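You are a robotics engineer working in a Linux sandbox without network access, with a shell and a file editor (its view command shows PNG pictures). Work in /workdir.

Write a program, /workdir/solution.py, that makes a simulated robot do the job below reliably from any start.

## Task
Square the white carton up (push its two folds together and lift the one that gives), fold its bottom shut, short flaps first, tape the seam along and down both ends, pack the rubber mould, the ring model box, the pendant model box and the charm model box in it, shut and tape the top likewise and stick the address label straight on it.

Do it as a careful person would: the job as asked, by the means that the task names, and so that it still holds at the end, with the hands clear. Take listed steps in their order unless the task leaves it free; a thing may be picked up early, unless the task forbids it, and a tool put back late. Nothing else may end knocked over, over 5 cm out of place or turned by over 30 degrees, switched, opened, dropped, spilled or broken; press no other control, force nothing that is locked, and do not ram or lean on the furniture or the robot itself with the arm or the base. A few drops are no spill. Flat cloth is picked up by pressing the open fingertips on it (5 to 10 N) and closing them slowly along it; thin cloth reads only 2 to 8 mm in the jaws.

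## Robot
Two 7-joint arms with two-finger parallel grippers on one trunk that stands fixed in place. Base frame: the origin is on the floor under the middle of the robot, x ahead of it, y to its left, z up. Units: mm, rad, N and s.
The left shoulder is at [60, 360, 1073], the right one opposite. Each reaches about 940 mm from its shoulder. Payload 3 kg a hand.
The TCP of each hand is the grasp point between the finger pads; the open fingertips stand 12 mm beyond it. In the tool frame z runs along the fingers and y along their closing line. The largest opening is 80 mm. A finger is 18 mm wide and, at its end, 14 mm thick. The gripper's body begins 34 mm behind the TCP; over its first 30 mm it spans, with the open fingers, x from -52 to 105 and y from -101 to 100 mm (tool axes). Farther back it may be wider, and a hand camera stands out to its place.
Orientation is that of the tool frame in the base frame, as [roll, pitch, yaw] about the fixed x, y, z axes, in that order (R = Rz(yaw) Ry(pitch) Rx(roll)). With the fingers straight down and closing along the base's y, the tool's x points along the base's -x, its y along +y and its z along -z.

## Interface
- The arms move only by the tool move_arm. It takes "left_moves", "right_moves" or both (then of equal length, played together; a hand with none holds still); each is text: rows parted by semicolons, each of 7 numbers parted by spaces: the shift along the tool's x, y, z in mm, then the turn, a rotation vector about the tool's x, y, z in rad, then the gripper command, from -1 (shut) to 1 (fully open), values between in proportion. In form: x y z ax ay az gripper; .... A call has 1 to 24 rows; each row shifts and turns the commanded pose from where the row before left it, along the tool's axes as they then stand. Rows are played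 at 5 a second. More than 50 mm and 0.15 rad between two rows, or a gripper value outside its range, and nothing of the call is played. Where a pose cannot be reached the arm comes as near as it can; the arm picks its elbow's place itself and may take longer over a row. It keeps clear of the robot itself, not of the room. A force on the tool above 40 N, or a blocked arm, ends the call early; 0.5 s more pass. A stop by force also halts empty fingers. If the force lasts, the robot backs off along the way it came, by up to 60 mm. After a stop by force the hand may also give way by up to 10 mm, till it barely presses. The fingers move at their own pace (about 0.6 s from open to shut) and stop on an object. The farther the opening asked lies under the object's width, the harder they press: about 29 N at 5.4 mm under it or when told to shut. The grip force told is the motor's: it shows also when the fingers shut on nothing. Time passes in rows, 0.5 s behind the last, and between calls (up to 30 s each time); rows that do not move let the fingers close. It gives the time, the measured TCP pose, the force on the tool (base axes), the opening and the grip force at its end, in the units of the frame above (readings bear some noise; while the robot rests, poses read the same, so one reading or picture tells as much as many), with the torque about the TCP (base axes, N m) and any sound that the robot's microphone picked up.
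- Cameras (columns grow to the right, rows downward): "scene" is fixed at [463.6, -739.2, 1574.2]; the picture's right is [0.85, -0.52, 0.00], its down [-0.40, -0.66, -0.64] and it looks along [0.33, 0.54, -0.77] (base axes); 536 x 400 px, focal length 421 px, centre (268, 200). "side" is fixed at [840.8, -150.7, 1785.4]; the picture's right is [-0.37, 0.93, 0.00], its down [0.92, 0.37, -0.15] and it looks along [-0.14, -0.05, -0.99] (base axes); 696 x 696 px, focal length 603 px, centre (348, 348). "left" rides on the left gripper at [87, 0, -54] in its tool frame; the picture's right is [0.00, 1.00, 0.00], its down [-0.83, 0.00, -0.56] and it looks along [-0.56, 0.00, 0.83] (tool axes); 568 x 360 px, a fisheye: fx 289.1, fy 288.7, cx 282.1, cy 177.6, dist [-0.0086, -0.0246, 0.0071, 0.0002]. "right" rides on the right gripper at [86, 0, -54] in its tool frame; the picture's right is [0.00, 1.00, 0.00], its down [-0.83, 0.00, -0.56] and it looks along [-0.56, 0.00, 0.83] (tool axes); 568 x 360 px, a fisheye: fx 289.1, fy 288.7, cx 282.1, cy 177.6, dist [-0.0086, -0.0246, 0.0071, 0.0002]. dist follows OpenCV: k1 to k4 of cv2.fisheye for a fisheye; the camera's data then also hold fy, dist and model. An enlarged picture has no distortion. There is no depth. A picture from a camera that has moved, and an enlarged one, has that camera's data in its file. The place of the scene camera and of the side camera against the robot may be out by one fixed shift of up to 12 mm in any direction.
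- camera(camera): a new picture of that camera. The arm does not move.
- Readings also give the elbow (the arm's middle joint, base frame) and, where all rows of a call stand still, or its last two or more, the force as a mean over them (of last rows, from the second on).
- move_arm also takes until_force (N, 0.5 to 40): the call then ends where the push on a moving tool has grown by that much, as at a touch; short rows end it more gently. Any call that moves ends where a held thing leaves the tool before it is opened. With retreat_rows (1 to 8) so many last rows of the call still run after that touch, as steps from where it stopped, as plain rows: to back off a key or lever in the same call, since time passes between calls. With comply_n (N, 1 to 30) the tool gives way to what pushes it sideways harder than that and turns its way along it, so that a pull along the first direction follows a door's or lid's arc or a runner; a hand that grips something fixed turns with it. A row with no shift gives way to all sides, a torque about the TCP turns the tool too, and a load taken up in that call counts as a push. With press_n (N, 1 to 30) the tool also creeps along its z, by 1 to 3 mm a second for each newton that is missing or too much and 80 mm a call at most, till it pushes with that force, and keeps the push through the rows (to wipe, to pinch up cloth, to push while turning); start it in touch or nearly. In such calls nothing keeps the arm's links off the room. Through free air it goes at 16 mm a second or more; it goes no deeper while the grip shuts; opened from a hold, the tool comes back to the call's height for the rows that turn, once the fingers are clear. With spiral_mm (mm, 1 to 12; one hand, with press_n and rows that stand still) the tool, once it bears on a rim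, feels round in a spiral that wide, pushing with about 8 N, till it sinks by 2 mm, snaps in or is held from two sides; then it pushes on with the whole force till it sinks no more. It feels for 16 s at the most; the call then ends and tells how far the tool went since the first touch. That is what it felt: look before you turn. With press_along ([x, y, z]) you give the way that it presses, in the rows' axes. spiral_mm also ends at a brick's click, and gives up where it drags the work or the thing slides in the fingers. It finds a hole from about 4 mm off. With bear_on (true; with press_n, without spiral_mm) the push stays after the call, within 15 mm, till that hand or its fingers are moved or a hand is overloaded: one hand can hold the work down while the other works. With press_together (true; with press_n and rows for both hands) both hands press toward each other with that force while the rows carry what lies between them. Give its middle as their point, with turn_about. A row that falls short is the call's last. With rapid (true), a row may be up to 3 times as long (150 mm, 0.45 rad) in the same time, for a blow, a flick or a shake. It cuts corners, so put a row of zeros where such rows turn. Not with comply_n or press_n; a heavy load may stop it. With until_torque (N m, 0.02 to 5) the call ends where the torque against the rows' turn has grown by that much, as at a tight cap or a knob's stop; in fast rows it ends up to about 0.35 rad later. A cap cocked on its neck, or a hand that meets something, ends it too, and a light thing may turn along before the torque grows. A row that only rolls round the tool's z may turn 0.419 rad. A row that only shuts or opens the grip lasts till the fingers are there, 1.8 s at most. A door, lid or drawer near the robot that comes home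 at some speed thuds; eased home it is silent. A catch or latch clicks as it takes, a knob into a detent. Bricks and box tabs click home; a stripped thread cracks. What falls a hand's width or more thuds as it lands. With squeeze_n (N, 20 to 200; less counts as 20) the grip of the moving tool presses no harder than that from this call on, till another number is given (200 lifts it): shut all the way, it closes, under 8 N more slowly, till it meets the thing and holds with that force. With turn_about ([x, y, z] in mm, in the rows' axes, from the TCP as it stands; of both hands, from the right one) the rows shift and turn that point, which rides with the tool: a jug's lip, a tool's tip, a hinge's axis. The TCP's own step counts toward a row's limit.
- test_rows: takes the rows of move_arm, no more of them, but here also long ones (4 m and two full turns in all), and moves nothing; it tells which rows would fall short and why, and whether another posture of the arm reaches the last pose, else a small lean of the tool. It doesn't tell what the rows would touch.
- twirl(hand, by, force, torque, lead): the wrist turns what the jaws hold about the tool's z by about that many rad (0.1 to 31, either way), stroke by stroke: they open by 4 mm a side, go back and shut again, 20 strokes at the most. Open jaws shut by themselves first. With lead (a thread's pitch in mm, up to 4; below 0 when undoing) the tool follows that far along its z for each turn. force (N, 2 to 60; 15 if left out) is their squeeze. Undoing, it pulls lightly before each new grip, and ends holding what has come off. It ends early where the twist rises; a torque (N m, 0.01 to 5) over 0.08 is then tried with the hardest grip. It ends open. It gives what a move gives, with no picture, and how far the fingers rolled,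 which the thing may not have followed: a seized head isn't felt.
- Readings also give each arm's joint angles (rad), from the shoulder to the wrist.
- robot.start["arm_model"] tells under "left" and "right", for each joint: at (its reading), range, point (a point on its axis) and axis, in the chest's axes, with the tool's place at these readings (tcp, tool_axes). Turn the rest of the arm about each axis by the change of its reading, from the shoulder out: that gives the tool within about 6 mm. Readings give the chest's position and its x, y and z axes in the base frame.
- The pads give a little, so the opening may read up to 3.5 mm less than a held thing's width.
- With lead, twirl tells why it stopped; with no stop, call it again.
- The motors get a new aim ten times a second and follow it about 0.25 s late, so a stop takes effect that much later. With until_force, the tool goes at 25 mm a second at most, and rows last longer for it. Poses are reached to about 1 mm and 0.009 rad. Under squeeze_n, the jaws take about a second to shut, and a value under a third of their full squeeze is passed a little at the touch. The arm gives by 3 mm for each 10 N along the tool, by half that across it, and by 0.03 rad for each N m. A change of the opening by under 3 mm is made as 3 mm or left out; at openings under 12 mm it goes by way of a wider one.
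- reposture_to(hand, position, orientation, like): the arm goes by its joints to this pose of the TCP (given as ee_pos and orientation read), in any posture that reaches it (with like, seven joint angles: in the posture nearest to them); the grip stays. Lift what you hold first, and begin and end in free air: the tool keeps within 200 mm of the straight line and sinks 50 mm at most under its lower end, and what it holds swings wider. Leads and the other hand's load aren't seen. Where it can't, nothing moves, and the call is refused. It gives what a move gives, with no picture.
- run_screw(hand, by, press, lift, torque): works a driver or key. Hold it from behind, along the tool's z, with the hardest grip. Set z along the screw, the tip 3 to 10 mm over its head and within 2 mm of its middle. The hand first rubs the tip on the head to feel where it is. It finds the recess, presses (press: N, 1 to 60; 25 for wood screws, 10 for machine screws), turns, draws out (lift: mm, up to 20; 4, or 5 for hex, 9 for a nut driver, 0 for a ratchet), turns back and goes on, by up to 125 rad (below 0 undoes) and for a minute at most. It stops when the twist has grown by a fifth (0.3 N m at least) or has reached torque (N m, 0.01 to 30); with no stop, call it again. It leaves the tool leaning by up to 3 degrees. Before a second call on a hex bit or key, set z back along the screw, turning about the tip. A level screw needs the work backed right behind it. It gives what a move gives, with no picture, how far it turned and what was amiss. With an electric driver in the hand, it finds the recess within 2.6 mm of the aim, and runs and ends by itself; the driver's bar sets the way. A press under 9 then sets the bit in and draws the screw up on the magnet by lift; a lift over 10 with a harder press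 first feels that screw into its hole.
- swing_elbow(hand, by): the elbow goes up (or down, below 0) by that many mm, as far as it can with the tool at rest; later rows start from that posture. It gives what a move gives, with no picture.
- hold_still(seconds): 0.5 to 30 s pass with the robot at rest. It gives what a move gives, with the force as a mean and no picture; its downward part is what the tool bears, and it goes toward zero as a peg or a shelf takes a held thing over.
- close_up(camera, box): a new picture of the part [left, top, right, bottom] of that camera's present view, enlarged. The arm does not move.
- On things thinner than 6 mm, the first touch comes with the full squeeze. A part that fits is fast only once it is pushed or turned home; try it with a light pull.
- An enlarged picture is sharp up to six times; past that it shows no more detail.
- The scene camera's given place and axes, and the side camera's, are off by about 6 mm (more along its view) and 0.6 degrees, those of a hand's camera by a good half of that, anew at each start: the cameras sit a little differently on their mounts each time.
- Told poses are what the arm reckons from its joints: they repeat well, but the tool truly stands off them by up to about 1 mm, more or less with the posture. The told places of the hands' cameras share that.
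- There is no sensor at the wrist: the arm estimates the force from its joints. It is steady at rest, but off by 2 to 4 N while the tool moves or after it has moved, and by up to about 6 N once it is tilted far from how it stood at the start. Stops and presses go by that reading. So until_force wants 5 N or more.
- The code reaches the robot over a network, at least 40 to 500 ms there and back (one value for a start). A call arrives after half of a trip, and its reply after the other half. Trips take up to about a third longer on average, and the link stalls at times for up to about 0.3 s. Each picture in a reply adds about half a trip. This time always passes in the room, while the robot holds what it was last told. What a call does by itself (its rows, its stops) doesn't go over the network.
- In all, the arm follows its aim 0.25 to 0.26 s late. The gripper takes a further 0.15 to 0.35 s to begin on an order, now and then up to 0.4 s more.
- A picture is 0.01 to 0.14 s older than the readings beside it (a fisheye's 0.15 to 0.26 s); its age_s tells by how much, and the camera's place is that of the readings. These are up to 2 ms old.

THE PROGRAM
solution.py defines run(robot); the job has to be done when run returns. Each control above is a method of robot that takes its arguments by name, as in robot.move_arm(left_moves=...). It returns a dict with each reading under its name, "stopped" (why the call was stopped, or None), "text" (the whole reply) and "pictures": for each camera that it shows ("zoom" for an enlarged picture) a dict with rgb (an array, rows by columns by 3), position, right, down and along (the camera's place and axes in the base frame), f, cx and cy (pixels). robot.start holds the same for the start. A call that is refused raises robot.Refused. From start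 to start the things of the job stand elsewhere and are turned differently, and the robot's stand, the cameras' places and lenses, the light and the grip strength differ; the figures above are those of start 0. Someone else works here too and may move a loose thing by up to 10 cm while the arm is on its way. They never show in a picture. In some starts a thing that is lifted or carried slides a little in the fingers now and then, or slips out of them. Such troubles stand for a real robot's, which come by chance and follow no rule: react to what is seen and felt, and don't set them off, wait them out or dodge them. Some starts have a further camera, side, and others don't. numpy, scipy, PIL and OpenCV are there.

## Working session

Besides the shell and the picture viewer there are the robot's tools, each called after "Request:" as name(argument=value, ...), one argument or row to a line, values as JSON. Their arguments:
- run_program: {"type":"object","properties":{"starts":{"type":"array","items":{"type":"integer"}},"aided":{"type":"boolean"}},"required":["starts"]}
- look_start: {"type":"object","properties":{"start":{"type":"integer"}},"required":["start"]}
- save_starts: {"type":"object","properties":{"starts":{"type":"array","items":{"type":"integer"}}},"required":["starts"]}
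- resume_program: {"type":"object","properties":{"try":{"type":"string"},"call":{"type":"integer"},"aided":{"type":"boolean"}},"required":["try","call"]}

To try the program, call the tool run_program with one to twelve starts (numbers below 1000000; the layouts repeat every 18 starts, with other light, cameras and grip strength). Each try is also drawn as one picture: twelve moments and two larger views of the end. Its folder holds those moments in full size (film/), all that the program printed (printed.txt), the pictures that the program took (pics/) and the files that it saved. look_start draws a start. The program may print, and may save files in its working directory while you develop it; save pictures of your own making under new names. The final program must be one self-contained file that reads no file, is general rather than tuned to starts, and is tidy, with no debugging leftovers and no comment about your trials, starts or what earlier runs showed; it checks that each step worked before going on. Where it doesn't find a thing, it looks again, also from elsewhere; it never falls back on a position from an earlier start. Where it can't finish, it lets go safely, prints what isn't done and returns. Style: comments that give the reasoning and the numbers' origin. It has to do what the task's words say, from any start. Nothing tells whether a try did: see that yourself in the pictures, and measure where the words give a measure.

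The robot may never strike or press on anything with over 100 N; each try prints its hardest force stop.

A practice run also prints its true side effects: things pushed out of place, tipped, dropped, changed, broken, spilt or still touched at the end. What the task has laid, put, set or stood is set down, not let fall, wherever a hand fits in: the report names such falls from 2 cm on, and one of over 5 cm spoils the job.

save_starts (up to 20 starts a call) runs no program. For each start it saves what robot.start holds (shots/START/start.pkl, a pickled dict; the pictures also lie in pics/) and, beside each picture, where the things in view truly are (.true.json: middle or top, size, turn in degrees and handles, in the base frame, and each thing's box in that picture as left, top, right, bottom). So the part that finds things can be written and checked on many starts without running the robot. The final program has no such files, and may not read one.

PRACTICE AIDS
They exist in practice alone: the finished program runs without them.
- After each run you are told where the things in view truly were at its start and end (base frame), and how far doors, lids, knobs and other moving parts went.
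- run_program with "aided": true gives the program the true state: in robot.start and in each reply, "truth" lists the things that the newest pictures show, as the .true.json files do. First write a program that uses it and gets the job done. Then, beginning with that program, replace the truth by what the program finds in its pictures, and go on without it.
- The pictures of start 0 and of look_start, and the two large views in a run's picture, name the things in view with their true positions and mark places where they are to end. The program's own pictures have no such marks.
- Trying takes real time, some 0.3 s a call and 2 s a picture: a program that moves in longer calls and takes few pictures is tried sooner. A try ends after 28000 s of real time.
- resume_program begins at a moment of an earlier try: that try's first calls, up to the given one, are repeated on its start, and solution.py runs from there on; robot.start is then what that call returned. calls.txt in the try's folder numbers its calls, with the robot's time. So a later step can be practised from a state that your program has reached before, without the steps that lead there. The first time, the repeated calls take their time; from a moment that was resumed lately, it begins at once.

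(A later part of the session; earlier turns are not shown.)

```bash
cd /workdir && cat src/a_geom.py src/b_arm.py
```

```text
import cv2
import numpy as np
from scipy.optimize import least_squares
from scipy.spatial.transform import Rotation
from scipy.special import expit, softmax

X, Y, Z = np.eye(3)
HANDS = ("left", "right")


class Trouble(Exception):
    """A step did not do what it should."""


# ---------------------------------------------------------------- geometry
# Lengths are in mm and angles in degrees; only joint angles are in rad.

def vec(*values):
    return np.array(values, float)


def sin(angle):
    return np.sin(np.radians(angle))


def cos(angle):
    return np.cos(np.radians(angle))


def norm(v):
    return np.linalg.norm(v, axis=-1)


def unit(v):
    return v / (norm(v)[..., None] + 1e-12)


def heading(v):
    return np.degrees(np.arctan2(v[1], v[0]))


def wrap(angle, period=360):
    return (angle + period / 2) % period - period / 2


def turn(axis, angle):
    return Rotation.from_rotvec(unit(axis) * np.radians(angle)).as_matrix()


def rotvec(R):
    return Rotation.from_matrix(R).as_rotvec()


def axes(z, y):
    """Tool axes with the fingers along z and their closing line along y."""
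    return np.column_stack([np.cross(y, z), y, z])


def lean(toward, tilt):
    """Fingers down, then tilted toward a level direction, closing across it.

    The hand camera trails; a negative tilt with the opposite direction puts it ahead.
    """
    return axes(toward * sin(tilt) - Z * cos(tilt), np.cross(Z, toward))


class Pose:
    """A frame. pose @ other composes it with a frame, or maps points out of it."""

    def __init__(self, p, R=np.eye(3)):
        self.p, self.R = np.asarray(p, float), R

    def __matmul__(self, other):
        if isinstance(other, Pose):
            return Pose(self @ other.p, self.R @ other.R)
        if isinstance(other, list):
            return [self @ each for each in other]
        return other @ self.R.T + self.p

    def __add__(self, shift):
        return Pose(self.p + shift, self.R)

    def back(self, distance):
        """The same pose drawn back along its own z."""
        return self + -distance * self.R[:, 2]

    def inverse(self):
        return Pose(-self.p @ self.R, self.R.T)

    def gap(self, other):
        """Distance (mm) and turn (rad) to another pose."""
        return vec(norm(other.p - self.p), norm(rotvec(self.R.T @ other.R)))

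    def toward(self, other, share):
        part = Rotation.from_rotvec(share * rotvec(self.R.T @ other.R)).as_matrix()
        return Pose(self.p + share * (other.p - self.p), self.R @ part)

    @property
    def yaw(self):
        return heading(self.R[:, 0])


def spot(x, y, z, yaw=0.0):
    """The frame of a thing that stands upright."""
    return Pose(vec(x, y, z), turn(Z, yaw))


def stacked(poses):
    return np.array([pose.p for pose in poses]), np.array([pose.R for pose in poses])


def subdivide(paths, step, angle):
    """Cuts paths of equal length into equally many steps of at most so many mm and rad."""
    fine = [path[:1] for path in paths]
    for i in range(1, len(paths[0])):
        count = int(max(max(path[i - 1].gap(path[i]) / (step, angle)) for path in paths)) + 1
        for path, out in zip(paths, fine):
            out += [path[i - 1].toward(path[i], (k + 1) / count) for k in range(count)]
    return fine


CORNERS = np.array([(x, y, z) for x in (0, 1) for y in (0, 1) for z in (0, 1)])
EDGES = np.array([(a, a | bit) for a in range(8) for bit in (1, 2, 4) if not a & bit])


def boxes(*spans):
    """A shape: the eight corners each of boxes given as x from, to, y from, to, z from, to."""
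    return np.array([np.where(CORNERS, span[1::2], span[::2]) for span in spans], float)


def brick(length, width, height):
    return boxes((-length / 2, length / 2, -width / 2, width / 2, 0, height))


def filled(shape):
    """A shape as balls (centre and radius) of no size, at most 35 mm apart."""
    points = []
    for corners in shape:
        sides = corners[[4, 2, 1]] - corners[0]
        shares = np.meshgrid(*[np.linspace(0, 1, int(side / 35) + 2) for side in norm(sides)])
        points.append(corners[0] + np.reshape(shares, (3, -1)).T @ sides)
    return np.insert(np.vstack(points), 3, 0, axis=1)


def clearance(balls, shape):
    """Least gap between balls (..., n, 4) and the boxes of a shape."""
    least = np.full(balls.shape[:-2], 1e3)
    for corners in shape:
        sides = corners[[4, 2, 1]] - corners[0]
        beyond = np.abs((balls[..., :3] - corners.mean(0)) @ unit(sides).T) - norm(sides) / 2
        away = norm(np.maximum(beyond, 0)) + np.minimum(beyond.max(-1), 0)
        least = np.minimum(least, (away - balls[..., 3]).min(-1, initial=1e3))
    return least


def distances(points, shape):
    return clearance(np.insert(points, 3, 0, axis=-1)[..., None, :], shape)


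def carried(p, R, balls):
    """Balls given in a frame, for each of several places (p, R) of that frame."""
    centres = balls[:, :3] @ np.swapaxes(R, -1, -2) + p[..., None, :]
    return np.concatenate([centres, np.broadcast_to(balls[:, 3:], centres.shape[:-1] + (1,))], -1)


# ---------------------------------------------------------------- the arms

# The gripper as balls in its tool frame, from its stated outline: palm, the palm's corners,
# the block on its back, camera, wrist, and the fingers half open.
HAND_BALLS = np.array(
    [(0, y, -68, 32) for y in (-70, -35, 0, 35, 70)]
    + [(0, y, z, 19) for y in (-86, 86) for z in (-51, -88)]
    + [(-36, 0, -58, 24), (90, 0, -60, 22)]
    + [(0, 0, z, 48) for z in (-125, -165, -205, -250)]
    + [(0, y, z, 10) for y in (-35, 35) for z in (2, -20)], float)


class Arm:
    """Kinematics of one arm, for many postures at once.

    The robot follows rows with the least joint motion, so a path is only as good as the
    posture it starts in. This model plays paths through in advance to choose that posture.
    """

    def __init__(self, start, hand):
        model = start["arm_model"][hand]
        chest = Pose(start["chest position"], np.array(start["chest axes"]).T)
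        self.zero = np.array(model["at"])
        self.low, self.high = np.array(model["range"]).T
        self.points = chest @ np.array(model["point"])
        self.axes = unit(np.array(model["axis"]) @ chest.R.T)
        self.cross = np.array([np.cross(np.eye(3), axis) for axis in self.axes])
        tool_axes = Rotation.from_matrix(np.array(model["tool_axes"]).T).as_matrix()
        self.tool = chest @ Pose(model["tcp"], tool_axes)
        self.shoulder = self.points[1]
        self.side = np.sign(self.shoulder[1])

    def forward(self, q):
        """Tool place and axes, joint points and joint axes for postures q (n, 7)."""
        R, shift = np.tile(np.eye(3), (len(q), 1, 1)), np.zeros((len(q), 3))
        points, joint_axes = np.empty((2, len(q), 7, 3))
        for i, cross in enumerate(self.cross):
            points[:, i], joint_axes[:, i] = R @ self.points[i] + shift, R @ self.axes[i]
            a = (q[:, i] - self.zero[i])[:, None, None]
            R = R @ (np.eye(3) + np.sin(a) * cross + (1 - np.cos(a)) * (cross @ cross))
            shift = points[:, i] - R @ self.points[i]
        return R @ self.tool.p + shift, R @ self.tool.R, points, joint_axes

    def follow(self, q, p, R, steps, stops=True):
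        """Moves postures to tool poses by damped least squares; gives them with their ease.

        Ease is the least room, in rad or the like, before anything limits the arm.
        With stops, a joint halts 0.1 rad short of its end and the others take over.
        """
        free = np.ones(q.shape, bool)
        for _ in range(steps):
            at, turned, points, joint_axes = self.forward(q)
            # Metres and rad, with a rad of the tool counted as 0.3 m.
            error = np.hstack([(p - at) / 1000, 0.3 * rotvec(R @ turned.transpose(0, 2, 1))])
            J = np.dstack([np.cross(joint_axes, at[:, None] - points) / 1000, 0.3 * joint_axes])
            J *= free[:, :, None]
            square = J.transpose(0, 2, 1) @ J + 1e-5 * np.eye(6)
            change = (J @ np.linalg.solve(square, error[:, :, None]))[:, :, 0]
            q = q + change * 0.4 / np.maximum(np.abs(change).max(1, keepdims=True), 0.4)
            if stops:
                free &= (q > self.low + 0.1) & (q < self.high - 0.1)
                q = np.clip(q, self.low + 0.1, self.high - 0.1)
        elbow = points[:, 3] - self.shoulder
        room = np.column_stack([
            np.minimum(q - self.low, self.high - q),
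            q[:, 3] - 0.6,                                        # the elbow is straight at 0.47
            8 * np.sqrt(np.linalg.eigvalsh(square)[:, 0]) - 0.1,  # singular postures
            (elbow[:, 2] + 170) / 300,                            # elbow near the table
            (elbow[:, 1] * self.side + 240) / 300,                # elbow near the other arm
            np.where(norm(error) > 0.003, -1, 1)])
        return q, room.min(1)

    def balls(self, q, load=None):
        """Hand, load, forearm and upper arm (60 mm in radius) as balls, for postures q."""
        p, R, points, _ = self.forward(q)
        held = HAND_BALLS if load is None else np.vstack([HAND_BALLS, load])
        links = np.hstack([np.linspace(points[:, 5], points[:, 3], 6, axis=1),
                           np.linspace(points[:, 2], points[:, 1], 4, axis=1)])
        return np.hstack([carried(p, R, held), np.dstack([links, np.full(links.shape[:2], 60)])])

    def play(self, q, p, R, blocks, load):
        """Plays paths (one for each posture) through; gives the least ease along each.

        A gap of 50 mm between forearm and room counts as much as a rad at a joint.
        """
        ease = np.full(len(q), 1.0)
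        for i in range(p.shape[1]):
            q, now = self.follow(q, p[:, i], R[:, i], 4)
            gap = clearance(self.balls(q, load)[:, -10:-4], blocks)
            ease = np.minimum(ease, np.minimum(now, gap / 50))
        return ease

    def postures(self, paths, blocks, tries, like=None, load=None):
        """For each of several equally long paths, the best starting posture and its ease."""
        seeds = np.random.default_rng(0).uniform(
            [-1.5, -0.8, -1.5, 1, -2.5, 0, -3.4], [1.5, 1.4, 1.5, 2.8, 2.5, 3, 1.9], (tries, 7))
        if like is not None:
            seeds[0] = like
        p = np.repeat([[pose.p for pose in path] for path in paths], tries, axis=0)
        R = np.repeat([[pose.R for pose in path] for path in paths], tries, axis=0)
        q = self.follow(np.tile(seeds, (len(paths), 1)), p[:, 0], R[:, 0], 18, False)[0]
        middle = (self.low + self.high) / 2
        q, ease = self.follow(middle + wrap(q - middle, 2 * np.pi), p[:, 0], R[:, 0], 4)
        fit = ease > 0
        if fit.any():
            ease[fit] = self.play(q[fit], p[fit], R[fit], blocks, load)
        # Past 0.45 more ease buys nothing, so the shorter way there decides.
        score = ease if like is None else np.minimum(ease, 0.45) - 0.02 * norm(q - like)
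        best = score.reshape(-1, tries).argmax(1) + tries * np.arange(len(paths))
        return q[best], ease[best]


class Rig:
    """The two arms, commanded by poses in the base frame."""

    def __init__(self, robot):
        self.robot = robot
        self.arms = {hand: Arm(robot.start, hand) for hand in HANDS}
        self.reading = robot.start
        # Rows count from the commanded pose, which under load is not the measured one.
        self.aim = {hand: self.pose(hand) for hand in HANDS}
        self.jaws = {hand: self.opening(hand) for hand in HANDS}
        self.load = {hand: None for hand in HANDS}
        self.room = {}
        self.sounds = []

    def pose(self, hand):
        R = Rotation.from_euler("xyz", self.reading[hand + "_orientation"]).as_matrix()
        return Pose(self.reading[hand + "_ee_pos"], R)

    def force(self, hand):
        return vec(*self.reading[hand + "_force"])

    def opening(self, hand):
        return self.reading[hand + "_opening"]

    def joints(self, hand):
        return vec(*self.reading[hand + "_joint angles"])

    def obstacles(self, *ignored):
        return [box for name, shape in self.room.items() if name not in ignored for box in shape]

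    def note(self, reading):
        self.reading = reading
        if reading.get("heard"):
            self.sounds.append(str(reading["heard"]))

    def row(self, hand, pose):
        change = self.aim[hand].inverse() @ pose
        self.aim[hand] = pose
        numbers = [*change.p, *rotvec(change.R), np.clip(self.jaws[hand] / 40 - 1, -1, 1)]
        return " ".join("%.4f" % number for number in numbers)

    def move(self, paths, step=40, angle=0.14, rest=0, **options):
        """Plays each hand's list of poses, together, at so many mm and rad a row.

        Tells whether a touch that was asked for (until_force) ended it.
        """
        fine = subdivide([[self.aim[hand]] + path for hand, path in paths.items()], step, angle)
        fine = [path[1:] + path[-1:] * rest for path in fine]
        for first in range(0, len(fine[0]), 24):
            rows = {hand + "_moves": ";".join(self.row(hand, pose) for pose in path[first:first + 24])
                    for hand, path in zip(paths, fine)}
            self.note(self.robot.move_arm(**rows, **options))
            stop = self.reading["stopped"]
            short = [hand for hand in paths if hand + " hand out of" in self.reading["text"]]
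            for hand in (paths if stop or "press_n" in options else short):
                self.aim[hand] = self.pose(hand)
            if stop and "until_force" in options:
                return True
            if stop or short:
                raise Trouble(stop or "the %s arm did not reach its pose" % short[0])
        return False

    def go(self, hand, path, **options):
        return self.move({hand: path if isinstance(path, list) else [path]}, **options)

    def shift(self, hand, by, **options):
        return self.go(hand, self.aim[hand] + by, **options)

    def touch(self, hand, by, force=6):
        """Moves by at most so much, until the hand meets something; gives where it did."""
        if not self.shift(hand, by, step=3, until_force=force):
            raise Trouble("the %s hand did not feel what it went for" % hand)
        return self.pose(hand)

    def bear(self, hand, force):
        """Presses down with about that force from a touch; the arm gives 0.35 mm a newton."""
        self.shift(hand, (self.force(hand)[2] - force) * 0.35 * Z, step=2)

    def grip(self, hand, opening, **options):
        if opening != self.jaws[hand]:
            self.jaws[hand] = opening
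            self.shift(hand, 0, **options)

    def other_arm(self, hand):
        other = HANDS[hand == "left"]
        return self.arms[other].balls(self.joints(other)[None], self.load[other])

    def gaps(self, hand, q):
        """For postures q, the least gap to the room, the other arm and the own upper arm."""
        mine, theirs = self.arms[hand].balls(q, self.load[hand]), self.other_arm(hand)

        def between(a, b):
            a, b = a[:, :, None], b[:, None]
            return (norm(a[..., :3] - b[..., :3]) - a[..., 3] - b[..., 3]).min((1, 2))

        return np.min([clearance(mine, self.obstacles()), between(mine, theirs) - 20,
                       between(mine[:, :-10], mine[:, -4:]) - 20], axis=0)

    def routes(self, hand, goal):
        """Joint paths to a posture, straight or by way of one other, best first."""
        arm, here = self.arms[hand], self.joints(hand)
        wanted = min(50, self.gaps(hand, np.array([here, goal])).min() - 5)
        spread = np.linspace(0, 0.9, 120)[:, None] * np.random.default_rng(0).normal(size=(120, 7))
        found = []
        for via in np.clip((here + goal) / 2 + spread, arm.low + 0.1, arm.high - 0.1):
            q = np.vstack([np.linspace(here, via, 16), np.linspace(via, goal, 16)])
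            gap = self.gaps(hand, q).min()
            if gap >= wanted and via[3] > 0.7:
                yield [here, via, goal] if found else [here, goal]
            found.append((gap, via))
        gap, via = max(found, key=lambda each: each[0])
        if gap > min(15, wanted):
            yield [here, via, goal]

    def travel(self, hand, *paths):
        """Goes through free air to the start of a path, in the posture that suits the path.

        Of several paths, the earlier the better, it takes one that comes easy; gives that path.
        """
        here = self.joints(hand)
        q, ease = self.arms[hand].postures(subdivide(paths, 50, 0.2), self.obstacles(),
                                           max(24, 96 // len(paths)), here, self.load[hand])
        ease = np.minimum(ease, self.gaps(hand, q) / 100)
        if ease.max() <= 0:
            raise Trouble("the %s arm cannot reach its work" % hand)
        score = np.minimum(ease, 0.3) - 0.02 * norm(q - here) - np.linspace(0, 0.2, len(paths))
        best = np.where(ease > 0, score, -np.inf).argmax()
        self.assume(hand, q[best])
        self.go(hand, paths[best][0])
        return paths[best]

    def assume(self, hand, goal):
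        for _ in range(4):
            for route in self.routes(hand, goal):
                # The robot plans long joint moves by itself, in wide swings; hops of at most
                # 0.8 rad go straight, so they stay on the route that was checked.
                hops = [q for a, b in zip(route, route[1:])
                        for q in np.linspace(a, b, int(np.abs(b - a).max() / 0.8) + 2)[1:]]
                done = 0
                while done < len(hops) and self.hop(hand, hops[done]):
                    done += 1
                if done == len(hops):
                    return
                if done:
                    break
        raise Trouble("the %s arm found no free way" % hand)

    def hop(self, hand, q):
        p, R = self.arms[hand].forward(q[None])[:2]
        try:
            self.note(self.robot.reposture_to(
                hand=hand, position=p[0].tolist(), like=q.tolist(),
                orientation=Rotation.from_matrix(R[0]).as_euler("xyz").tolist()))
        except self.robot.Refused:
            return False
        self.aim[hand] = self.pose(hand)
        if self.reading["stopped"]:
            raise Trouble(self.reading["stopped"])
        return True

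    def park(self, hand):
        """Takes a hand up and aside, out of the other's way and view."""
        side = self.arms[hand].side
        self.travel(hand, [Pose(vec(420, side * 500 - 120, 1180), lean(X, 0))])
```

```bash
cd /workdir && cat src/c_sight.py src/d_paths.py
```

```text
# ---------------------------------------------------------------- sight

CELL = 1.25     # mm a cell of the plan, about a pixel of a hand camera at working distance
PLAN = np.dstack(np.mgrid[200:1200:CELL, -950:650:CELL])    # all that the hands can reach

# Colours as log(red / green) and log(blue / green), less the same of the bench top,
# which takes out each camera's exposure and colour cast.
HUES = {"bench": (0, 0), "grey": (-0.26, 0.32), "green": (-0.75, -0.11), "red": (0.6, 0.23),
        "blue": (-0.57, 0.76), "amber": (0.04, -0.5)}


def plan(z, stride=1):
    return np.insert(PLAN[::stride, ::stride], 2, z, axis=2)


def sample(image, pixels):
    return cv2.remap(image, pixels.astype(np.float32), None, cv2.INTER_LINEAR)


class Picture:
    """A hand camera's picture without distortion; seen marks what the robot doesn't hide."""

    def __init__(self, data, hand):
        self.hand = hand
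        self.told = Pose(data["position"], np.column_stack([data[k] for k in ("right", "down", "along")]))
        self.pose, self.f = self.told, data["f"]
        self.rgb, self.centre = data["rgb"], vec(data["cx"], data["cy"])
        self.seen = np.ones(self.rgb.shape[:2], np.float32)
        if data.get("model") == "fisheye":
            self.centre = vec(420, 280)
            lens = np.array([[self.f, 0, data["cx"]], [0, data["fy"], data["cy"]], Z])
            plain = np.array([[self.f, 0, 420], [0, self.f, 280], Z])
            pixels = np.dstack(cv2.fisheye.initUndistortRectifyMap(
                lens, vec(*data["dist"]), np.eye(3), plain, (840, 560), cv2.CV_32FC1))
            self.rgb, self.seen = sample(self.rgb, pixels), sample(self.seen, pixels)

    def project(self, points):
        local = self.pose.inverse() @ points
        return self.centre + self.f * local[..., :2] / np.maximum(local[..., 2:], 5)

    def outline(self, shape):
        image = np.zeros(self.seen.shape, np.float32)
        for corners in self.project(shape):
            cv2.fillConvexPoly(image, cv2.convexHull(np.int32(corners * 16)), 1, shift=4)
        return image

    def hide(self, shape):
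        self.seen = self.seen * (1 - self.outline(shape))

    def sort_colours(self, bench):
        """Shares each pixel out among the colours; grey is white where it outshines the bench."""
        light = np.log((cv2.GaussianBlur(np.float32(self.rgb), (0, 0), 0.6) + 2) / np.float32(bench + 2))
        hue = light[..., ::2] - light[..., 1:2]
        shares = softmax([-30 * ((hue - np.float32(h)) ** 2).sum(-1) for h in HUES.values()], axis=0)
        self.colours = dict(zip(HUES, shares))
        # A blurred border passes through other hues on its way to the bench's.
        for name in ("green", "red", "blue", "amber"):
            self.colours[name] = np.minimum(cv2.dilate(self.colours[name], np.ones((5, 5))), 1 - shares[0])
        self.colours["white"] = self.colours["grey"] * expit(15 * light[..., 1])
        self.colours["dark"] = self.colours["grey"] - self.colours["white"]

    def border(self, shape, colour, reach):
        """Where a colour ends, sought within reach (mm) across a shape's outline.

        Gives the share of the outline in view, and for it the outward normals (mm a pixel),
        the pixels found, and whether they are a clear border.
        """
        pixels = self.project(rim(shape))
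        normal = np.zeros_like(pixels) + unit(pixels[:, -1:] - pixels[:, :1])[..., ::-1] * (1, -1)
        inside = self.outline(shape)
        sense = sample(inside, pixels - 2.5 * normal) - sample(inside, pixels + 2.5 * normal)
        used = (np.abs(sense) > 0.9) & (sample(cv2.erode(self.seen, np.ones((9, 9))), pixels) > 0.99)
        pixels, normal = pixels[used], (normal * np.sign(sense)[..., None])[used]
        if not used.any():
            return used, normal, pixels, used[used]
        scale = norm(shape.mean((0, 1)) - self.pose.p) / self.f
        steps = np.arange(-int(reach / scale) - 4, int(reach / scale) + 5)
        line = pixels[:, None] + steps[:, None] * normal[:, None]
        profile = np.where(sample(self.seen, line) > 0.99, sample(self.colours[colour], line), np.nan)
        windows = np.lib.stride_tricks.sliding_window_view(profile, 7, axis=1)
        drop = np.nan_to_num(windows @ vec(0, 0.5, 0.5, 0, -0.3, -0.35, -0.35))
        best = np.arange(len(drop)), (drop - 0.2 * np.abs(steps[3:-3]) / steps[-1]).argmax(1)
        fall = np.nan_to_num(np.maximum(-np.diff(windows[best][:, 1:-1]), 0)) + 1e-6
        offset = steps[best[1] + 3] + fall @ (np.arange(4) - 1.5) / fall.sum(1)
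        return used, normal * scale, pixels + offset[:, None] * normal, drop[best] > 0.35


def rim(shape):
    """Points along each edge of a shape."""
    ends = shape[:, EDGES].reshape(-1, 2, 3)
    return np.linspace(ends[:, 0], ends[:, 1], 14, axis=1)[:, 1:-1]


def fit(model, guess, spread, pictures, colour, reach):
    """Varies the numbers of model(numbers), a shape, till its outline lies on a colour's border.

    spread tells how far each number may be off. Gives them and the share of the outline that fits.
    """
    def numbers(change):
        return guess + change[:-1] * spread

    def misses(change):
        points = rim(model(numbers(change)))
        return change[-1] / 2 + np.concatenate([
            ((picture.project(points[used]) - found) * normal).sum(1)
            for picture, (used, normal, found, _) in zip(pictures, borders)])

    # One more number lets the outline swell, as blur makes it do.
    change = np.zeros(len(guess) + 1)
    for within in np.geomspace(reach, 3, 5):
        borders = [picture.border(model(numbers(change)), colour, within) for picture in pictures]
        clear = np.concatenate([border[3] for border in borders])
        change = least_squares(lambda c: np.append(misses(c)[clear], 2 * c), change,
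                               loss="cauchy", f_scale=within / 3).x
    return numbers(change), (clear & (np.abs(misses(change)) < 2.5)).sum() / (len(clear) + 5)


def locate(shape, guess, pictures, colour, reach=12, rise=0):
    """Fits the pose of a shape that stands upright, its height within rise."""
    numbers, share = fit(lambda v: spot(*v) @ shape, vec(*guess.p, guess.yaw),
                         vec(reach, reach, rise, reach), pictures, colour, reach)
    return spot(*numbers), share


def shown(pictures, points, *colours):
    """For a table of points, the share of the pictures seeing them that show such colours."""
    both = 0
    for picture in pictures:
        share = sum(picture.colours[name] for name in colours)
        both += sample(np.dstack([share * picture.seen, picture.seen]), picture.project(points))
    return both[..., 0] / (both[..., 1] + 0.05)


def search(shape, pictures, colour, z, taken):
    """The poses at which a shape's top best covers a colour, with bench or floor round it.

    The middle counts less, as it may bear print. Nothing is sought within the shape taken.
    """
    half, cells = np.ptp(shape, (0, 1))[:2] / 2, plan(z + shape[..., 2].max(), 2)
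    free = distances(cells, taken) > 0
    inner, outer = shown(pictures, cells, colour) * free, shown(pictures, cells, "bench", "dark")
    count = int((norm(half) + 20) / CELL / 2)
    grid = 2 * CELL * np.dstack(np.mgrid[-count:count + 1, -count:count + 1])
    scores = []
    for yaw in range(0, 180, 6):
        beyond = (np.abs(grid @ turn(Z, yaw)[:2, :2]) - half).max(-1)
        top, ring = (beyond < 0) - 0.6 * (beyond < -9), np.abs(beyond - 10) < 5
        scores.append(cv2.filter2D(inner, -1, top / top.sum()) * cv2.filter2D(outer, -1, ring / ring.sum()))
    best, yaws = np.max(scores, axis=0), 6 * np.argmax(scores, axis=0)
    for _ in range(4):
        cell = np.unravel_index(best.argmax(), best.shape)
        yield spot(*cells[cell][:2], z, yaws[cell])
        best[norm(cells - cells[cell]) < 20] = 0


def shared_details(pictures, z):
    """Pairs of pictures that show the same detail, and their lines of sight to it.

    Details are matched in plans at a rough bench height z, where they look alike from all sides.
    """
    sift, rays, looks = cv2.SIFT_create(1500, contrastThreshold=0.015), [], []
    for picture in pictures:
        pixels = picture.project(plan(z))
        seen = cv2.erode(np.uint8(sample(picture.seen, pixels) > 0.99), np.ones((15, 15)))
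        keys, look = sift.detectAndCompute(sample(picture.rgb, pixels), seen)
        places = np.array([[*(PLAN[0, 0] + CELL * vec(*key.pt[::-1])), z] for key in keys])
        rays.append(unit(picture.pose.inverse() @ places))
        looks.append(look)
    views, local = [], []
    for i, j in zip(*np.triu_indices(len(pictures), 1)):
        for best, second in cv2.BFMatcher().knnMatch(looks[i], looks[j], 2):
            if best.distance < 0.75 * second.distance:
                views.append((i, j))
                local.append((rays[i][best.queryIdx], rays[j][best.trainIdx]))
    return np.array(views), np.array(local)


def calibrate(pictures, views, local, rise=None):
    """How the hand cameras sit on their mounts, and the places of the details they share.

    Lines of sight to a detail must meet. That says little about the height of it all;
    rise tells by how much a touch has found it higher.
    """
    def mounts(x):
        # In units of the stated mounting errors, 3 mm and 0.35 degrees.
        return {hand: Pose(3 * v[:3], Rotation.from_rotvec(0.006 * v[3:]).as_matrix())
                for hand, v in zip(HANDS, x.reshape(2, 6))}

    def meet(x):
        cameras = [picture.told @ mounts(x)[picture.hand] for picture in pictures]
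        a, b = np.array([camera.p for camera in cameras])[views.T]
        u, v = np.einsum("nkij,nkj->kni", np.array([camera.R for camera in cameras])[views], local)
        normal = np.cross(u, v)
        far = (np.cross(b - a, v) * normal).sum(1) / norm(normal) ** 2
        return ((b - a) * unit(normal)).sum(1), a + far[:, None] * u

    x = np.zeros(12)
    for gate in (15, 4, 1.5):
        close = np.abs(meet(x)[0]) < gate
        views, local = views[close], local[close]
        x = least_squares(lambda x: np.append(meet(x)[0], 0.5 * x), x, loss="soft_l1", f_scale=gate / 3).x
    if rise is not None:
        level = meet(x)[1][:, 2] + rise
        x = least_squares(lambda x: np.r_[meet(x)[0], 0.5 * x, 30 * np.median(meet(x)[1][:, 2] - level)], x).x
    return mounts(x), meet(x)[1]


# ---------------------------------------------------------------- hand paths
# Each is given in the frame of the thing worked on, so that the same path serves to choose
# a place for the work and to do it. The squared carton's frame lies amid its walls, x along
# its length (away from the robot), y to the left, z up.

LENGTH, WIDTH, BOARD, FLAP = 210, 150, 3.5, 75      # inside; the wall creases are inside, too
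LONG_CREASE, SHORT_CREASE = 48, 44.5                # the flaps' creases, from the walls' middle
RIM = LONG_CREASE + FLAP                            # the edge of an upright long flap
LID = LONG_CREASE + BOARD / 2                       # the outside of a shut end
OUTER = vec(LENGTH / 2 + BOARD, WIDTH / 2 + BOARD)  # the outside of the walls
FLAT = LENGTH + WIDTH + 1                           # fold to fold, as delivered
TIP = 12                                            # fingertips beyond the TCP
SIDE = {"left": 1, "right": -1}


def fingertips(point, toward, tilt):
    """A leaning hand whose lowest fingertip edge (the tips are 18 wide) is at a height."""
    return Pose(point + 9 * abs(sin(tilt)) * Z, lean(toward, tilt)).back(TIP)


def dragging(height):
    """Ways to bear on the middle of the flat or shut carton. Only upright pads grip card."""
    return [fingertips(height * Z, toward, 0) for toward in (Y, X, -Y, -X)]


def pinching():
    """Ways to take the open carton by an upright long flap, 15 mm below its edge."""
    return [Pose(vec(0, side * (OUTER[1] - BOARD / 2), RIM - 15), lean(toward, 0))
            for toward in (X, -X) for side in (-1, 1)]


SLIDE = 80      # the carton slides along as it opens, which leaves both hands room at its ends
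OPENING = (0, 2, 8, 8.3, 8.6, 9, 10, 12, 14, 16, 20, *range(24, 91, 6))


def squaring(hand, angle):
    """A hand on its fold of the carton opened by an angle (frame: under the flat carton's middle).

    The right fingers lean, so that the fold rides on them and can turn. The squeeze of
    10 mm (20 N) makes the carton open rather than lift, and is eased once it has. From
    48 degrees on the rising wall meets the block on the left hand's back instead.
    """
    squeeze = np.interp(angle, [0, 2, 8, 9, 16, 40, 90], [0, 3, 3, 10, 10, 2, 1]) * X
    fold = (np.interp(angle, [20, 72], [0, SLIDE]) - FLAT / 2) * X
    wall = X * cos(angle) + Z * sin(angle)
    proud = BOARD * sin(angle) * X
    if hand == "right":
        foot = vec(LENGTH + 7, 0, np.interp(angle, [0, 2, 20, 60], [15, 10, 10, 13]))
        return Pose(fold + foot + WIDTH * wall + proud - squeeze, lean(-X, -15))
    R = lean(X, np.clip((angle - 50) / 4, 0, 10))
    if angle < 48:
        return Pose(fold + vec(-9, 0, 13.5) + squeeze, R)
    return Pose(fold + 5 * Z + 65 * wall - proud + squeeze - R @ vec(-52, 0, -38), R)


LYING = Pose(vec(SLIDE + (LENGTH - FLAT) / 2, 0, OUTER[1]), turn(X, 90))    # where squaring leaves it


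def locking():
    """The left hand folds in the near short flap of the lying carton.

    The hand is nearly level, with the upper long flap between palm and camera, and turns
    toward the opening so that the palm stays off the wall's edge. Its fingertip's corner
    pushes 45 to 37 mm from the crease.
    """
    path = []
    for angle in range(-20, 101, 10):
        R = turn(X, -90) @ lean(-turn(Z, np.clip(angle / 2 - 15, 0, 35)) @ X, -82)
        corner = vec(-OUTER[0], 20, SHORT_CREASE) + (45 - angle / 12) * vec(sin(angle), 0, cos(angle))
        path.append(Pose(corner - R @ vec(0, -14, TIP), R))
    return [path[0].back(15) + 170 * Y, path[0].back(15)] + path


def rolling(hand, start, end, shape, grasp):
    """One of two level hands that take the carton between them and roll it by a right angle.

    start and end are poses of the carton, grasp the left hand's point on it. The jaws lie
    level, camera up, when the hand is lowest. 4 mm of squeeze a side make 9 N. Gives
    approach, carry and retreat.
    """
    across = np.abs(grasp) > OUTER[1] - 1
    inward = -SIDE[hand] * np.sign(grasp) * across
    up = (start if across[0] else end).R.T @ Z
    grip = Pose(np.where(across, SIDE[hand] * grasp, grasp), axes(inward, np.cross(inward, up)))
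    floor = (start @ shape)[..., 2].min()

    def hold(share, lift, gap):
        carton = start.toward(end, share)
        return (carton + (floor + lift - (carton @ shape)[..., 2].min()) * Z) @ grip.back(TIP + gap)

    return ([hold(0, 150, 30), hold(0, 0, 16), hold(0, 0, -4)],
            [hold(k, 12, -4) for k in np.linspace(0, 1, 10)] + [hold(1, 1, -4)],
            [hold(1, 1, 16), hold(1, 150, 30)])


def creasing(end):
    """The right hand folds a short flap (end: 1 far, -1 near) in by 115 degrees.

    Pushed on its face, a flap would slide the light carton away; so the pads bear on its
    edge and drag that round. The right long flap stands between palm and camera.
    """
    def at(angle, above):
        edge = FLAP * vec(-end * sin(angle), 0, cos(angle))
        inset = np.interp(angle, [60, 115], [0, 10])
        crease = vec(end * (OUTER[0] - BOARD / 2 + inset), -32, SHORT_CREASE)
        return fingertips(crease + edge + above * Z, Y, -8)

    arc = [at(a, np.interp(a, [0, 50], [-4, 0])) for a in range(0, 116, 5)]
    return [at(0, 50), at(0, 8)] + arc + [at(115, 125)]


def holding_short_flaps():
    """The open right hand keeps both short flaps down, leaving the left long flap room."""
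    return [fingertips(vec(0, y, SHORT_CREASE + z), Y, -8) for y, z in ((-32, 95), (-34, 50), (-42, -12))]


def folding(hand, angles, radius=70):
    """A hand drags the edge of the long flap on its side round by the ends of its pads.

    The radius is 5 mm under the flap's, which makes 12 N; past 45 degrees the lower edge
    of the fingertips takes over, on the flap's face.
    """
    inward = -SIDE[hand] * Y

    def flap(angle):
        return Z * cos(angle) + inward * sin(angle)

    crease = LONG_CREASE * Z - (OUTER[1] - BOARD / 2) * inward
    return [Pose(crease + radius * flap(a) - 9 * (flap(max(a, 45)) - flap(45))
                 + np.interp(a, [45, 90], [0, 1]) * Z, lean(inward, 45)).back(13) for a in angles]


def holding_long_flaps():
    """The left hand keeps both long flaps down at the near end, a finger on each."""
    return [fingertips(vec(-57, 0, LID + z), X, 35) for z in (110, 0)]


def steadying():
    """The left pads bear on the lid beside the seam, behind the passing tape gun."""
    return [fingertips(vec(45, 48, LID + z), -Y, 10) for z in (70, 0)]


# The tape gun's frame lies at its roller, x from handle to nose, y toward the blade.
GUN_GRIP = Pose(vec(-184, 33, 0), lean(X, 0))       # the handle, as near the roller as it goes
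ROLLER = 13


def gun_at(x, z, swing):
    """The hand with the roller over the seam, the nose down, then swung toward the near end."""
    nose = -Z * cos(swing) - X * sin(swing)
    return Pose(vec(x, 0, LID + z), np.column_stack([nose, np.cross(-Y, nose), -Y])) @ GUN_GRIP


def taping(far=35, near=-60):
    wall = OUTER[0] + ROLLER
    return [gun_at(*k) for k in (
        (wall + 15, 70, far), (wall + 15, -52, far), (wall - 5, -52, far), (wall - 5, 0, far),
        (100, 11, 25), (60, 9, 15), (-95, 9, -30), (-wall, 0, near), (-wall + 5, -58, near),
        (-wall, -58, -35), (-wall - 25, -58, -35), (-wall - 25, 70, -20))]


def packing(y, camera):
    """Fingers down inside the carton; the palm fits only at its middle, along its length."""
    return [Pose(vec(0, y, z), lean(-camera * Y, 0)) for z in (RIM + 60, -30)]


def labelling(flip, slope, above, ahead=0):
    """The hand that holds the label's near end (label's frame; x away from that end).

    The first 38 mm stay straight in the jaws, sloping down to where the label bends.
    """
    R = axes(X * cos(slope) - Z * sin(slope), flip * (X * sin(slope) + Z * cos(slope)))
    return Pose(vec(ahead - 19, 0, above), R).back(31)
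```

```bash
cd /workdir && cat src/e_eyes.py src/f_sites.py
```

```text
# ---------------------------------------------------------------- finding things

class Thing:
    """What to look for: the colour and shape of a telling part, and the room the whole takes up."""

    def __init__(self, colour, shape, bulk=None):
        self.colour, self.shape, self.bulk = colour, shape, shape if bulk is None else bulk


# In packing order: the two large boxes go underneath.
GOODS = {"pendant model box": Thing("blue", brick(70, 48, 30)),
         "ring model box": Thing("red", brick(52, 52, 36)),
         "charm model box": Thing("amber", brick(60, 45, 30)),
         "rubber mould": Thing("green", brick(66, 48, 21))}
# The flat carton lies on its left part only. The gun is known by its handle (x toward its
# roll), the feeder by the label on it (x away from the label's free end).
THINGS = {"carton": Thing("white", boxes((-179, 30, -122, 122, 0, 8), (-80, 179, -122, 122, 5, 12))),
          "gun": Thing("red", boxes((-64.5, 64.5, -11, 11, 14, 44)),
                       boxes((-66, 70, -12, 12, 0, 46), (66, 178, -30, 82, 0, 59), (150, 242, -48, 25, 0, 59))),
          "feeder": Thing("white", boxes((-57, 57, -38, 38, 74.5, 75)),
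                          boxes((-33, 86, -61, 61, 0, 76), (-57, -33, -38, 38, 70, 76))),
          **GOODS}
LEAFLET = Pose(0 * Z, turn(Y, 30)) @ boxes((0, 3, -210, 210, 0, 300))      # an A3 sheet, leaning back
CAMERA = vec(86.5, 0, -54)      # in the tool frame; it looks 34 degrees past the fingers' direction
# Camera x, y, heading and angle from the vertical. They cover the arms' common reach, and their
# headings differ widely so that they also show how the cameras are mounted.
SURVEY = {"left": ((430, 250, 0, 25), (460, -60, 60, 30), (480, 0, -15, 18), (600, 420, -80, 45)),
          "right": ((500, -240, 10, 22), (600, -200, -75, 35), (430, -520, 0, 25), (600, -580, 80, 45))}


def viewpoint(place, yaw, angle):
    R = lean(turn(Z, yaw) @ X, angle - 34)
    return Pose(place - R @ CAMERA, R)


def carton_shape(skew, lower, upper):
    """The opened carton: the angle between its walls, and how far in the flaps of each end are.

    The flaps are listed as far, left, near, right.
    """
    parts = [boxes((-OUTER[0], OUTER[0], -OUTER[1], OUTER[1], -LONG_CREASE, LONG_CREASE))]
    sides = 2 * [(LENGTH / 2, WIDTH / 2, SHORT_CREASE), (WIDTH / 2, LENGTH / 2, LONG_CREASE)]
    for end, angles in ((-1, lower), (1, upper)):
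        for k, (angle, (out, half, height)) in enumerate(zip(angles, sides)):
            crease = spot(0, 0, 0, 90 * k) @ Pose(vec(out + BOARD / 2, 0, height), turn(Y, -angle))
            parts.append(crease @ brick(BOARD, 2 * half, FLAP) * (1, 1, end))
    return np.vstack(parts) @ np.array([X, vec(cos(skew), sin(skew), 0), Z])


class Eyes:
    """The hand cameras and what they have found; keeps the rig's picture of the room up to date."""

    def __init__(self, rig):
        self.rig = rig
        self.mounts, self.bench_colour, self.places = {}, {}, {}
        self.top = self.front = self.right = self.left = None

    def shoot(self, hand):
        rig = self.rig
        picture = Picture(rig.robot.camera(camera=hand)["pictures"][hand], hand)
        jaw = rig.opening(hand) / 2
        finger = boxes((-11, 11, jaw - 2, jaw + 19, -34, 13), (-14, 16, jaw - 3, jaw + 35, -34, -12),
                       (-30, 33, 0, 100, -45, -31))
        picture.hide(rig.pose(hand) @ np.vstack([finger, finger * (1, -1, 1)]))
        picture.hide(np.array([ball[:3] + 0.9 * ball[3] * (2 * CORNERS - 1) @ picture.pose.R.T
                               for ball in rig.other_arm(hand)[0]
                               if (picture.pose.inverse() @ ball[:3])[2] > ball[3]]).reshape(-1, 8, 3))
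        if self.mounts:
            picture.pose = picture.told @ self.mounts[hand]
            picture.sort_colours(self.bench_colour[hand])
        return picture

    def look(self, hand, target, yaw, distance=360, angle=35):
        """A picture of a point, from as near that heading as the arm comes with ease."""
        views = []
        for aside in (0, -20, 20, -45, 45, -75, 75):
            for slant in (angle, angle - 15, angle + 10):
                ray = turn(Z, yaw + aside) @ vec(sin(slant), 0, -cos(slant))
                # The fingers hide the far side of the picture, so the camera aims beyond the point.
                views.append([viewpoint(target - distance * ray, yaw + aside, slant + 8)])
        self.rig.travel(hand, *views)
        return self.shoot(hand)

    def look_round(self, hand):
        pictures = []
        for x, y, yaw, angle in SURVEY[hand]:
            self.rig.travel(hand, [viewpoint(vec(x, y, 1180), yaw, angle)])
            pictures.append(self.shoot(hand))
        return pictures

    def survey(self):
        """Calibrates the cameras and finds the bench and all on it."""
        rig = self.rig
        lowest = min(rig.pose(hand).p[2] for hand in HANDS)
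        rig.room["bench"] = boxes((200, 2000, -1500, 1500, 0, min(lowest, 980) - 40))
        rig.park("right")
        pictures = self.look_round("left") + self.look_round("right")
        details = shared_details(pictures, lowest - 270)
        self.mounts, points = calibrate(pictures, *details)
        for hand in HANDS:
            pixels = np.vstack([p.rgb[p.seen > 0.99] for p in pictures if p.hand == hand]).astype(float)
            self.bench_colour[hand] = np.median(pixels[pixels[:, 0] > 1.4 * pixels[:, 2]], axis=0)
        for picture in pictures:
            picture.pose = picture.told @ self.mounts[picture.hand]
            picture.sort_colours(self.bench_colour[picture.hand])
        # The lowest details are those on the flat carton.
        self.top = np.percentile(points[:, 2], 5) - 10
        self.furnish(pictures, points, rise=15)
        seen = np.median([place.p[2] for place in self.places.values()]) - 1

        rig.travel("right", *[[Pose(p + 50 * Z, lean(X, 0)), Pose(p, lean(X, 0))]
                              for p in self.free_spots(vec(500, -400, 0), 50)[:30]])
        self.top = rig.touch("right", -75 * Z).p[2] - TIP - 0.5
        rig.shift("right", 120 * Z)
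        self.mounts, points = calibrate(pictures, *details, rise=self.top - seen)
        for picture in pictures:
            picture.pose = picture.told @ self.mounts[picture.hand]
        self.furnish(pictures, points)

    def furnish(self, pictures, points, rise=0):
        cells = plan(self.top, 2)
        bench = shown(pictures, cells, "bench") > 0.5
        self.front = cells[np.argmax(bench.sum(1) > 0.3 * bench.sum(1).max()), 0, 0]
        self.right, self.left = cells[0, bench.sum(0) > 0.4 * bench.sum(0).max(), 1][[0, -1]]
        # The benches on either side are not mapped; the arms keep above and off them.
        self.rig.room["bench"] = boxes((self.front, 2000, -1500, 1500, 0, self.top))
        self.rig.room["neighbours"] = boxes(*[
            (self.front + back, 2000, edge + side * aside, side * 1500, 0, self.top + height)
            for edge, side in ((self.left, 1), (self.right, -1))
            for back, aside, height in ((0, 30, 45), (300, 100, 280))])
        for name in THINGS:
            self.recognise(name, pictures, rise)
        self.find_leaflet(pictures, points)

    def find_leaflet(self, pictures, points):
        """Its print gives many details in one leaning plane; its outline then gives its ends."""
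        points = points[(points[:, 1] < self.left) & (points[:, 1] > self.right) & (points[:, 0] > self.front)]
        points = points[distances(points, self.rig.obstacles("leaflet")) > 15]
        votes = []
        for yaw in range(-45, 46):
            local = spot(0, 0, self.top, yaw).inverse() @ points
            foot = local[:, 0] - local[:, 2] * sin(30) / cos(30)
            for x in foot[::len(foot) // 40 + 1]:
                along = local[np.abs(foot - x) < 4, 1]
                votes.append((len(along), x, np.percentile(along, [5, 95]).mean(), yaw))
        if votes:
            _, x, y, yaw = max(votes)
            guess = spot(0, 0, self.top, yaw) @ spot(x, y, 0)
            self.rig.room["leaflet"] = locate(LEAFLET, guess, pictures, "white", 80)[0] @ LEAFLET

    def recognise(self, name, pictures, rise=0):
        """Finds a thing in these pictures, where it was or else anywhere; gives its pose or None."""
        thing = THINGS[name]

        def guesses():
            if name in self.places:
                yield spot(*self.places[name].p[:2], self.top, self.places[name].yaw)
            for guess in search(thing.shape, pictures, thing.colour, self.top, self.rig.obstacles(name)):
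                yield self.facing(name, guess, pictures)

        for guess in guesses():
            place, share = locate(thing.shape, guess, pictures, thing.colour, 14, rise)
            if share > 0.42:
                self.places[name], self.rig.room[name] = place, place @ thing.bulk
                return place

    @staticmethod
    def facing(name, guess, pictures):
        """Settles which way round an oblong lies."""
        def evidence(pose):
            if name == "gun":
                return shown(pictures, pose @ boxes((100, 145, 5, 45, 50, 58)), "red", "amber").mean()
            if name == "feeder":
                return shown(pictures, pose @ boxes((65, 78, -45, 45, 74, 75)), "dark").mean()
            return pose.R[:, 0] @ vec(0.3, -1, 0)

        return max(guess, guess @ spot(0, 0, 0, 180), key=evidence)

    def find(self, name, hand, pictures):
        """Like recognise, but looks again, and then from all round, if the thing isn't seen."""
        place = self.recognise(name, pictures) if pictures else None
        if not place and name in self.places:
            place = self.recognise(name, [self.look(hand, self.places[name].p, 0, 420, 25)])
        place = place or self.recognise(name, self.look_round(hand))
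        if not place:
            raise Trouble("the %s was not found" % name)
        return place

    def free_spots(self, near, margin, avoided=()):
        """Points on the bench with so much room round them, the nearest first."""
        points = plan(self.top, 16).reshape(-1, 3)
        points = points[(points[:, 0] > self.front + margin) & (points[:, 1] > self.right + margin)
                        & (points[:, 1] < self.left - margin)]
        room = distances(points, [*self.rig.obstacles("bench"), *avoided])
        return sorted(points[room > margin], key=lambda p: norm((p - near)[:2]))


# ---------------------------------------------------------------- choosing where to work

OPEN, SHUT = np.zeros(4), np.full(4, 90.0)
# Where the left hand holds the carton to stand it up, and for the two halves of turning it over.
END_GRASP, SIDE_GRASPS = vec(-OUTER[0], 0, 18), (vec(0, OUTER[1], 20), vec(-32, OUTER[1], -36))
HANDLE = Pose(vec(44.5, 0, 29), lean(X, 0))     # the hand on the lying gun
GUN_LOAD = filled(HANDLE.inverse() @ THINGS["gun"].bulk)
LABEL = spot(0, 33, LID)        # along the carton, wholly on one long flap, as the leaflet shows


def sparse(path):
    """A path without the poses that lie close behind another."""
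    kept = path[:1]
    for pose in path[1:]:
        if max(pose.gap(kept[-1]) / (30, 0.15)) > 1 or pose is path[-1]:
            kept.append(pose)
    return subdivide([kept], 60, 0.25)[0]


class Work:
    """What the hands do with the carton in one place: paths in its frame, the hardest first."""

    def __init__(self, yaws, paths, load=None):
        self.yaws, self.paths = yaws, [(hand, sparse(path)) for hand, path in paths]
        swept = [carried(*stacked(path), HAND_BALLS) for _, path in self.paths]
        if load is not None:
            swept.append(carried(*stacked(self.paths[0][1]), load))
        balls = np.vstack([each.reshape(-1, 4) for each in swept])
        self.balls = balls[np.unique(np.round(balls / 20), axis=0, return_index=True)[1]]


def erecting():
    stand = (LYING, spot(LYING.p[0], 0, RIM), carton_shape(90, OPEN, OPEN), END_GRASP)
    return Work(range(-120, -69, 6),
                [(hand, sum(rolling(hand, *stand), [])) for hand in HANDS] + [("left", LYING @ locking())]
                + [(hand, [squaring(hand, 0) + -12 * SIDE[hand] * X] + [squaring(hand, a) for a in OPENING])
                   for hand in HANDS])


def sealing():
    return Work(range(-48, 31, 6),
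                [("right", taping()), ("left", holding_long_flaps()), ("left", steadying()),
                 ("right", creasing(1) + creasing(-1) + holding_short_flaps())]
                + [(hand, folding(hand, (0, 45, 90))) for hand in HANDS], GUN_LOAD)


def turning_over():
    poses = [Pose(z * Z, turn(Y, 90 * k)) for k, z in enumerate((0, OUTER[0] - RIM, LID - RIM))]
    shape = carton_shape(90, OPEN, SHUT)
    return Work(range(-36, 37, 6), [(hand, sum(rolling(hand, *poses[k:k + 2], shape, grasp), []))
                                    for k, grasp in enumerate(SIDE_GRASPS) for hand in HANDS])


def filling():
    return Work(range(-72, 1, 12), [("left", packing(side * 24, side)) for side in (-1, 1)])


def addressing():
    return Work(range(-96, 1, 12),
                [("left", LABEL @ [labelling(1, 30, 120), labelling(1, 45, 4), labelling(1, 45, 11, -35)]),
                 ("right", LABEL @ [fingertips(vec(x, 0, z), -X, 30) for x, z in ((90, 90), (40, 0))])])


class Planner:
    """Chooses places for the carton that leave the arms ease and the other things alone."""

    def __init__(self, rig, eyes):
        self.rig, self.eyes = rig, eyes

    def gaps(self, poses, balls, names):
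        """For balls carried to each of several upright poses, the gap to each of some things."""
        gaps, (p, R) = [np.full(len(poses), 1e3)], stacked(poses)
        for shape in [self.rig.room[name] for name in names if name in self.rig.room]:
            low = (poses[0] @ balls[:, :3])[:, 2] - balls[:, 3] < shape[..., 2].max() + 25
            gaps.append(np.concatenate([clearance(carried(p[i:i + 50], R[i:i + 50], balls[low]), shape)
                                        for i in range(0, len(p), 50)]))
        return np.array(gaps)

    def footing(self, poses):
        """How far the middle two thirds of the carton's outline keep from the bench's edge."""
        return carried(*stacked(poses), filled(brick(170, 100, 1)))[..., 0].min(1) - self.eyes.front

    def site(self, start, shape, work):
        """The best pose for some work. 25 mm of room count as much as 0.25 of ease; more is no use."""
        sites = [start] + [spot(x, y, start.p[2], yaw) for x in np.arange(self.eyes.front + 70, 800, 15)
                           for y in range(-460, 41, 20) for yaw in work.yaws]
        balls = np.vstack([filled(shape), work.balls])
        room = self.gaps(sites, balls, ("leaflet", "feeder", "gun")).min(0)
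        room = np.minimum(np.minimum(room, self.footing(sites) - 10), 25) / 100
        # Each of the goods in the way would have to be moved first, and so would the carton.
        cost = 0.06 * (self.gaps(sites, balls, GOODS) < 4).sum(0) + np.array(
            [0.04 * (site is not start) + start.gap(site) @ (1e-4, 1e-2) for site in sites])
        order = [i for i in np.argsort(cost - room) if room[i] > 0]
        score = np.full(len(sites), -np.inf)
        for first in range(0, len(order), 150):
            batch = np.array(order[first:first + 150])
            ease = room[batch]
            for hand, path in work.paths:
                hopeful = (ease > 0) & (ease - cost[batch] > score.max() + 0.01)
                batch, ease = batch[hopeful], ease[hopeful]
                if len(batch):
                    ease = np.minimum(ease, self.rig.arms[hand].postures(
                        [sites[i] @ path for i in batch], self.rig.obstacles("carton", *GOODS), 24)[1])
            score[batch] = np.where(ease > 0, ease - cost[batch], -np.inf)
        if score.max() == -np.inf:
            raise Trouble("the bench has no place with room and reach for the next step")
        self.last = score.max() + cost[score.argmax()], room[score.argmax()], cost[score.argmax()], len(order)
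        return sites[score.argmax()]

    def slide(self, start, goal, shape):
        """A way for the carton over the bench, straight or by way of one other pose."""
        balls, ways = filled(shape), []
        spread = np.linspace(0, 1, 80)[:, None] * np.random.default_rng(0).normal(size=(80, 3))
        for x, y, yaw in spread * (80, 80, 30):
            way = subdivide([[start, start.toward(goal, 0.5) @ spot(x, y, 0, yaw), goal]], 25, 0.14)[0]
            room = self.gaps(way[1:], balls, ("leaflet", "feeder", "gun")).min()
            hit = (self.gaps(way[1:], balls, GOODS).min(1) < 4).sum()
            ways.append((min(room, self.footing(way).min(), 15) - 8 * hit - 0.2 * len(way), way))
        return max(ways, key=lambda each: each[0])[1]
```

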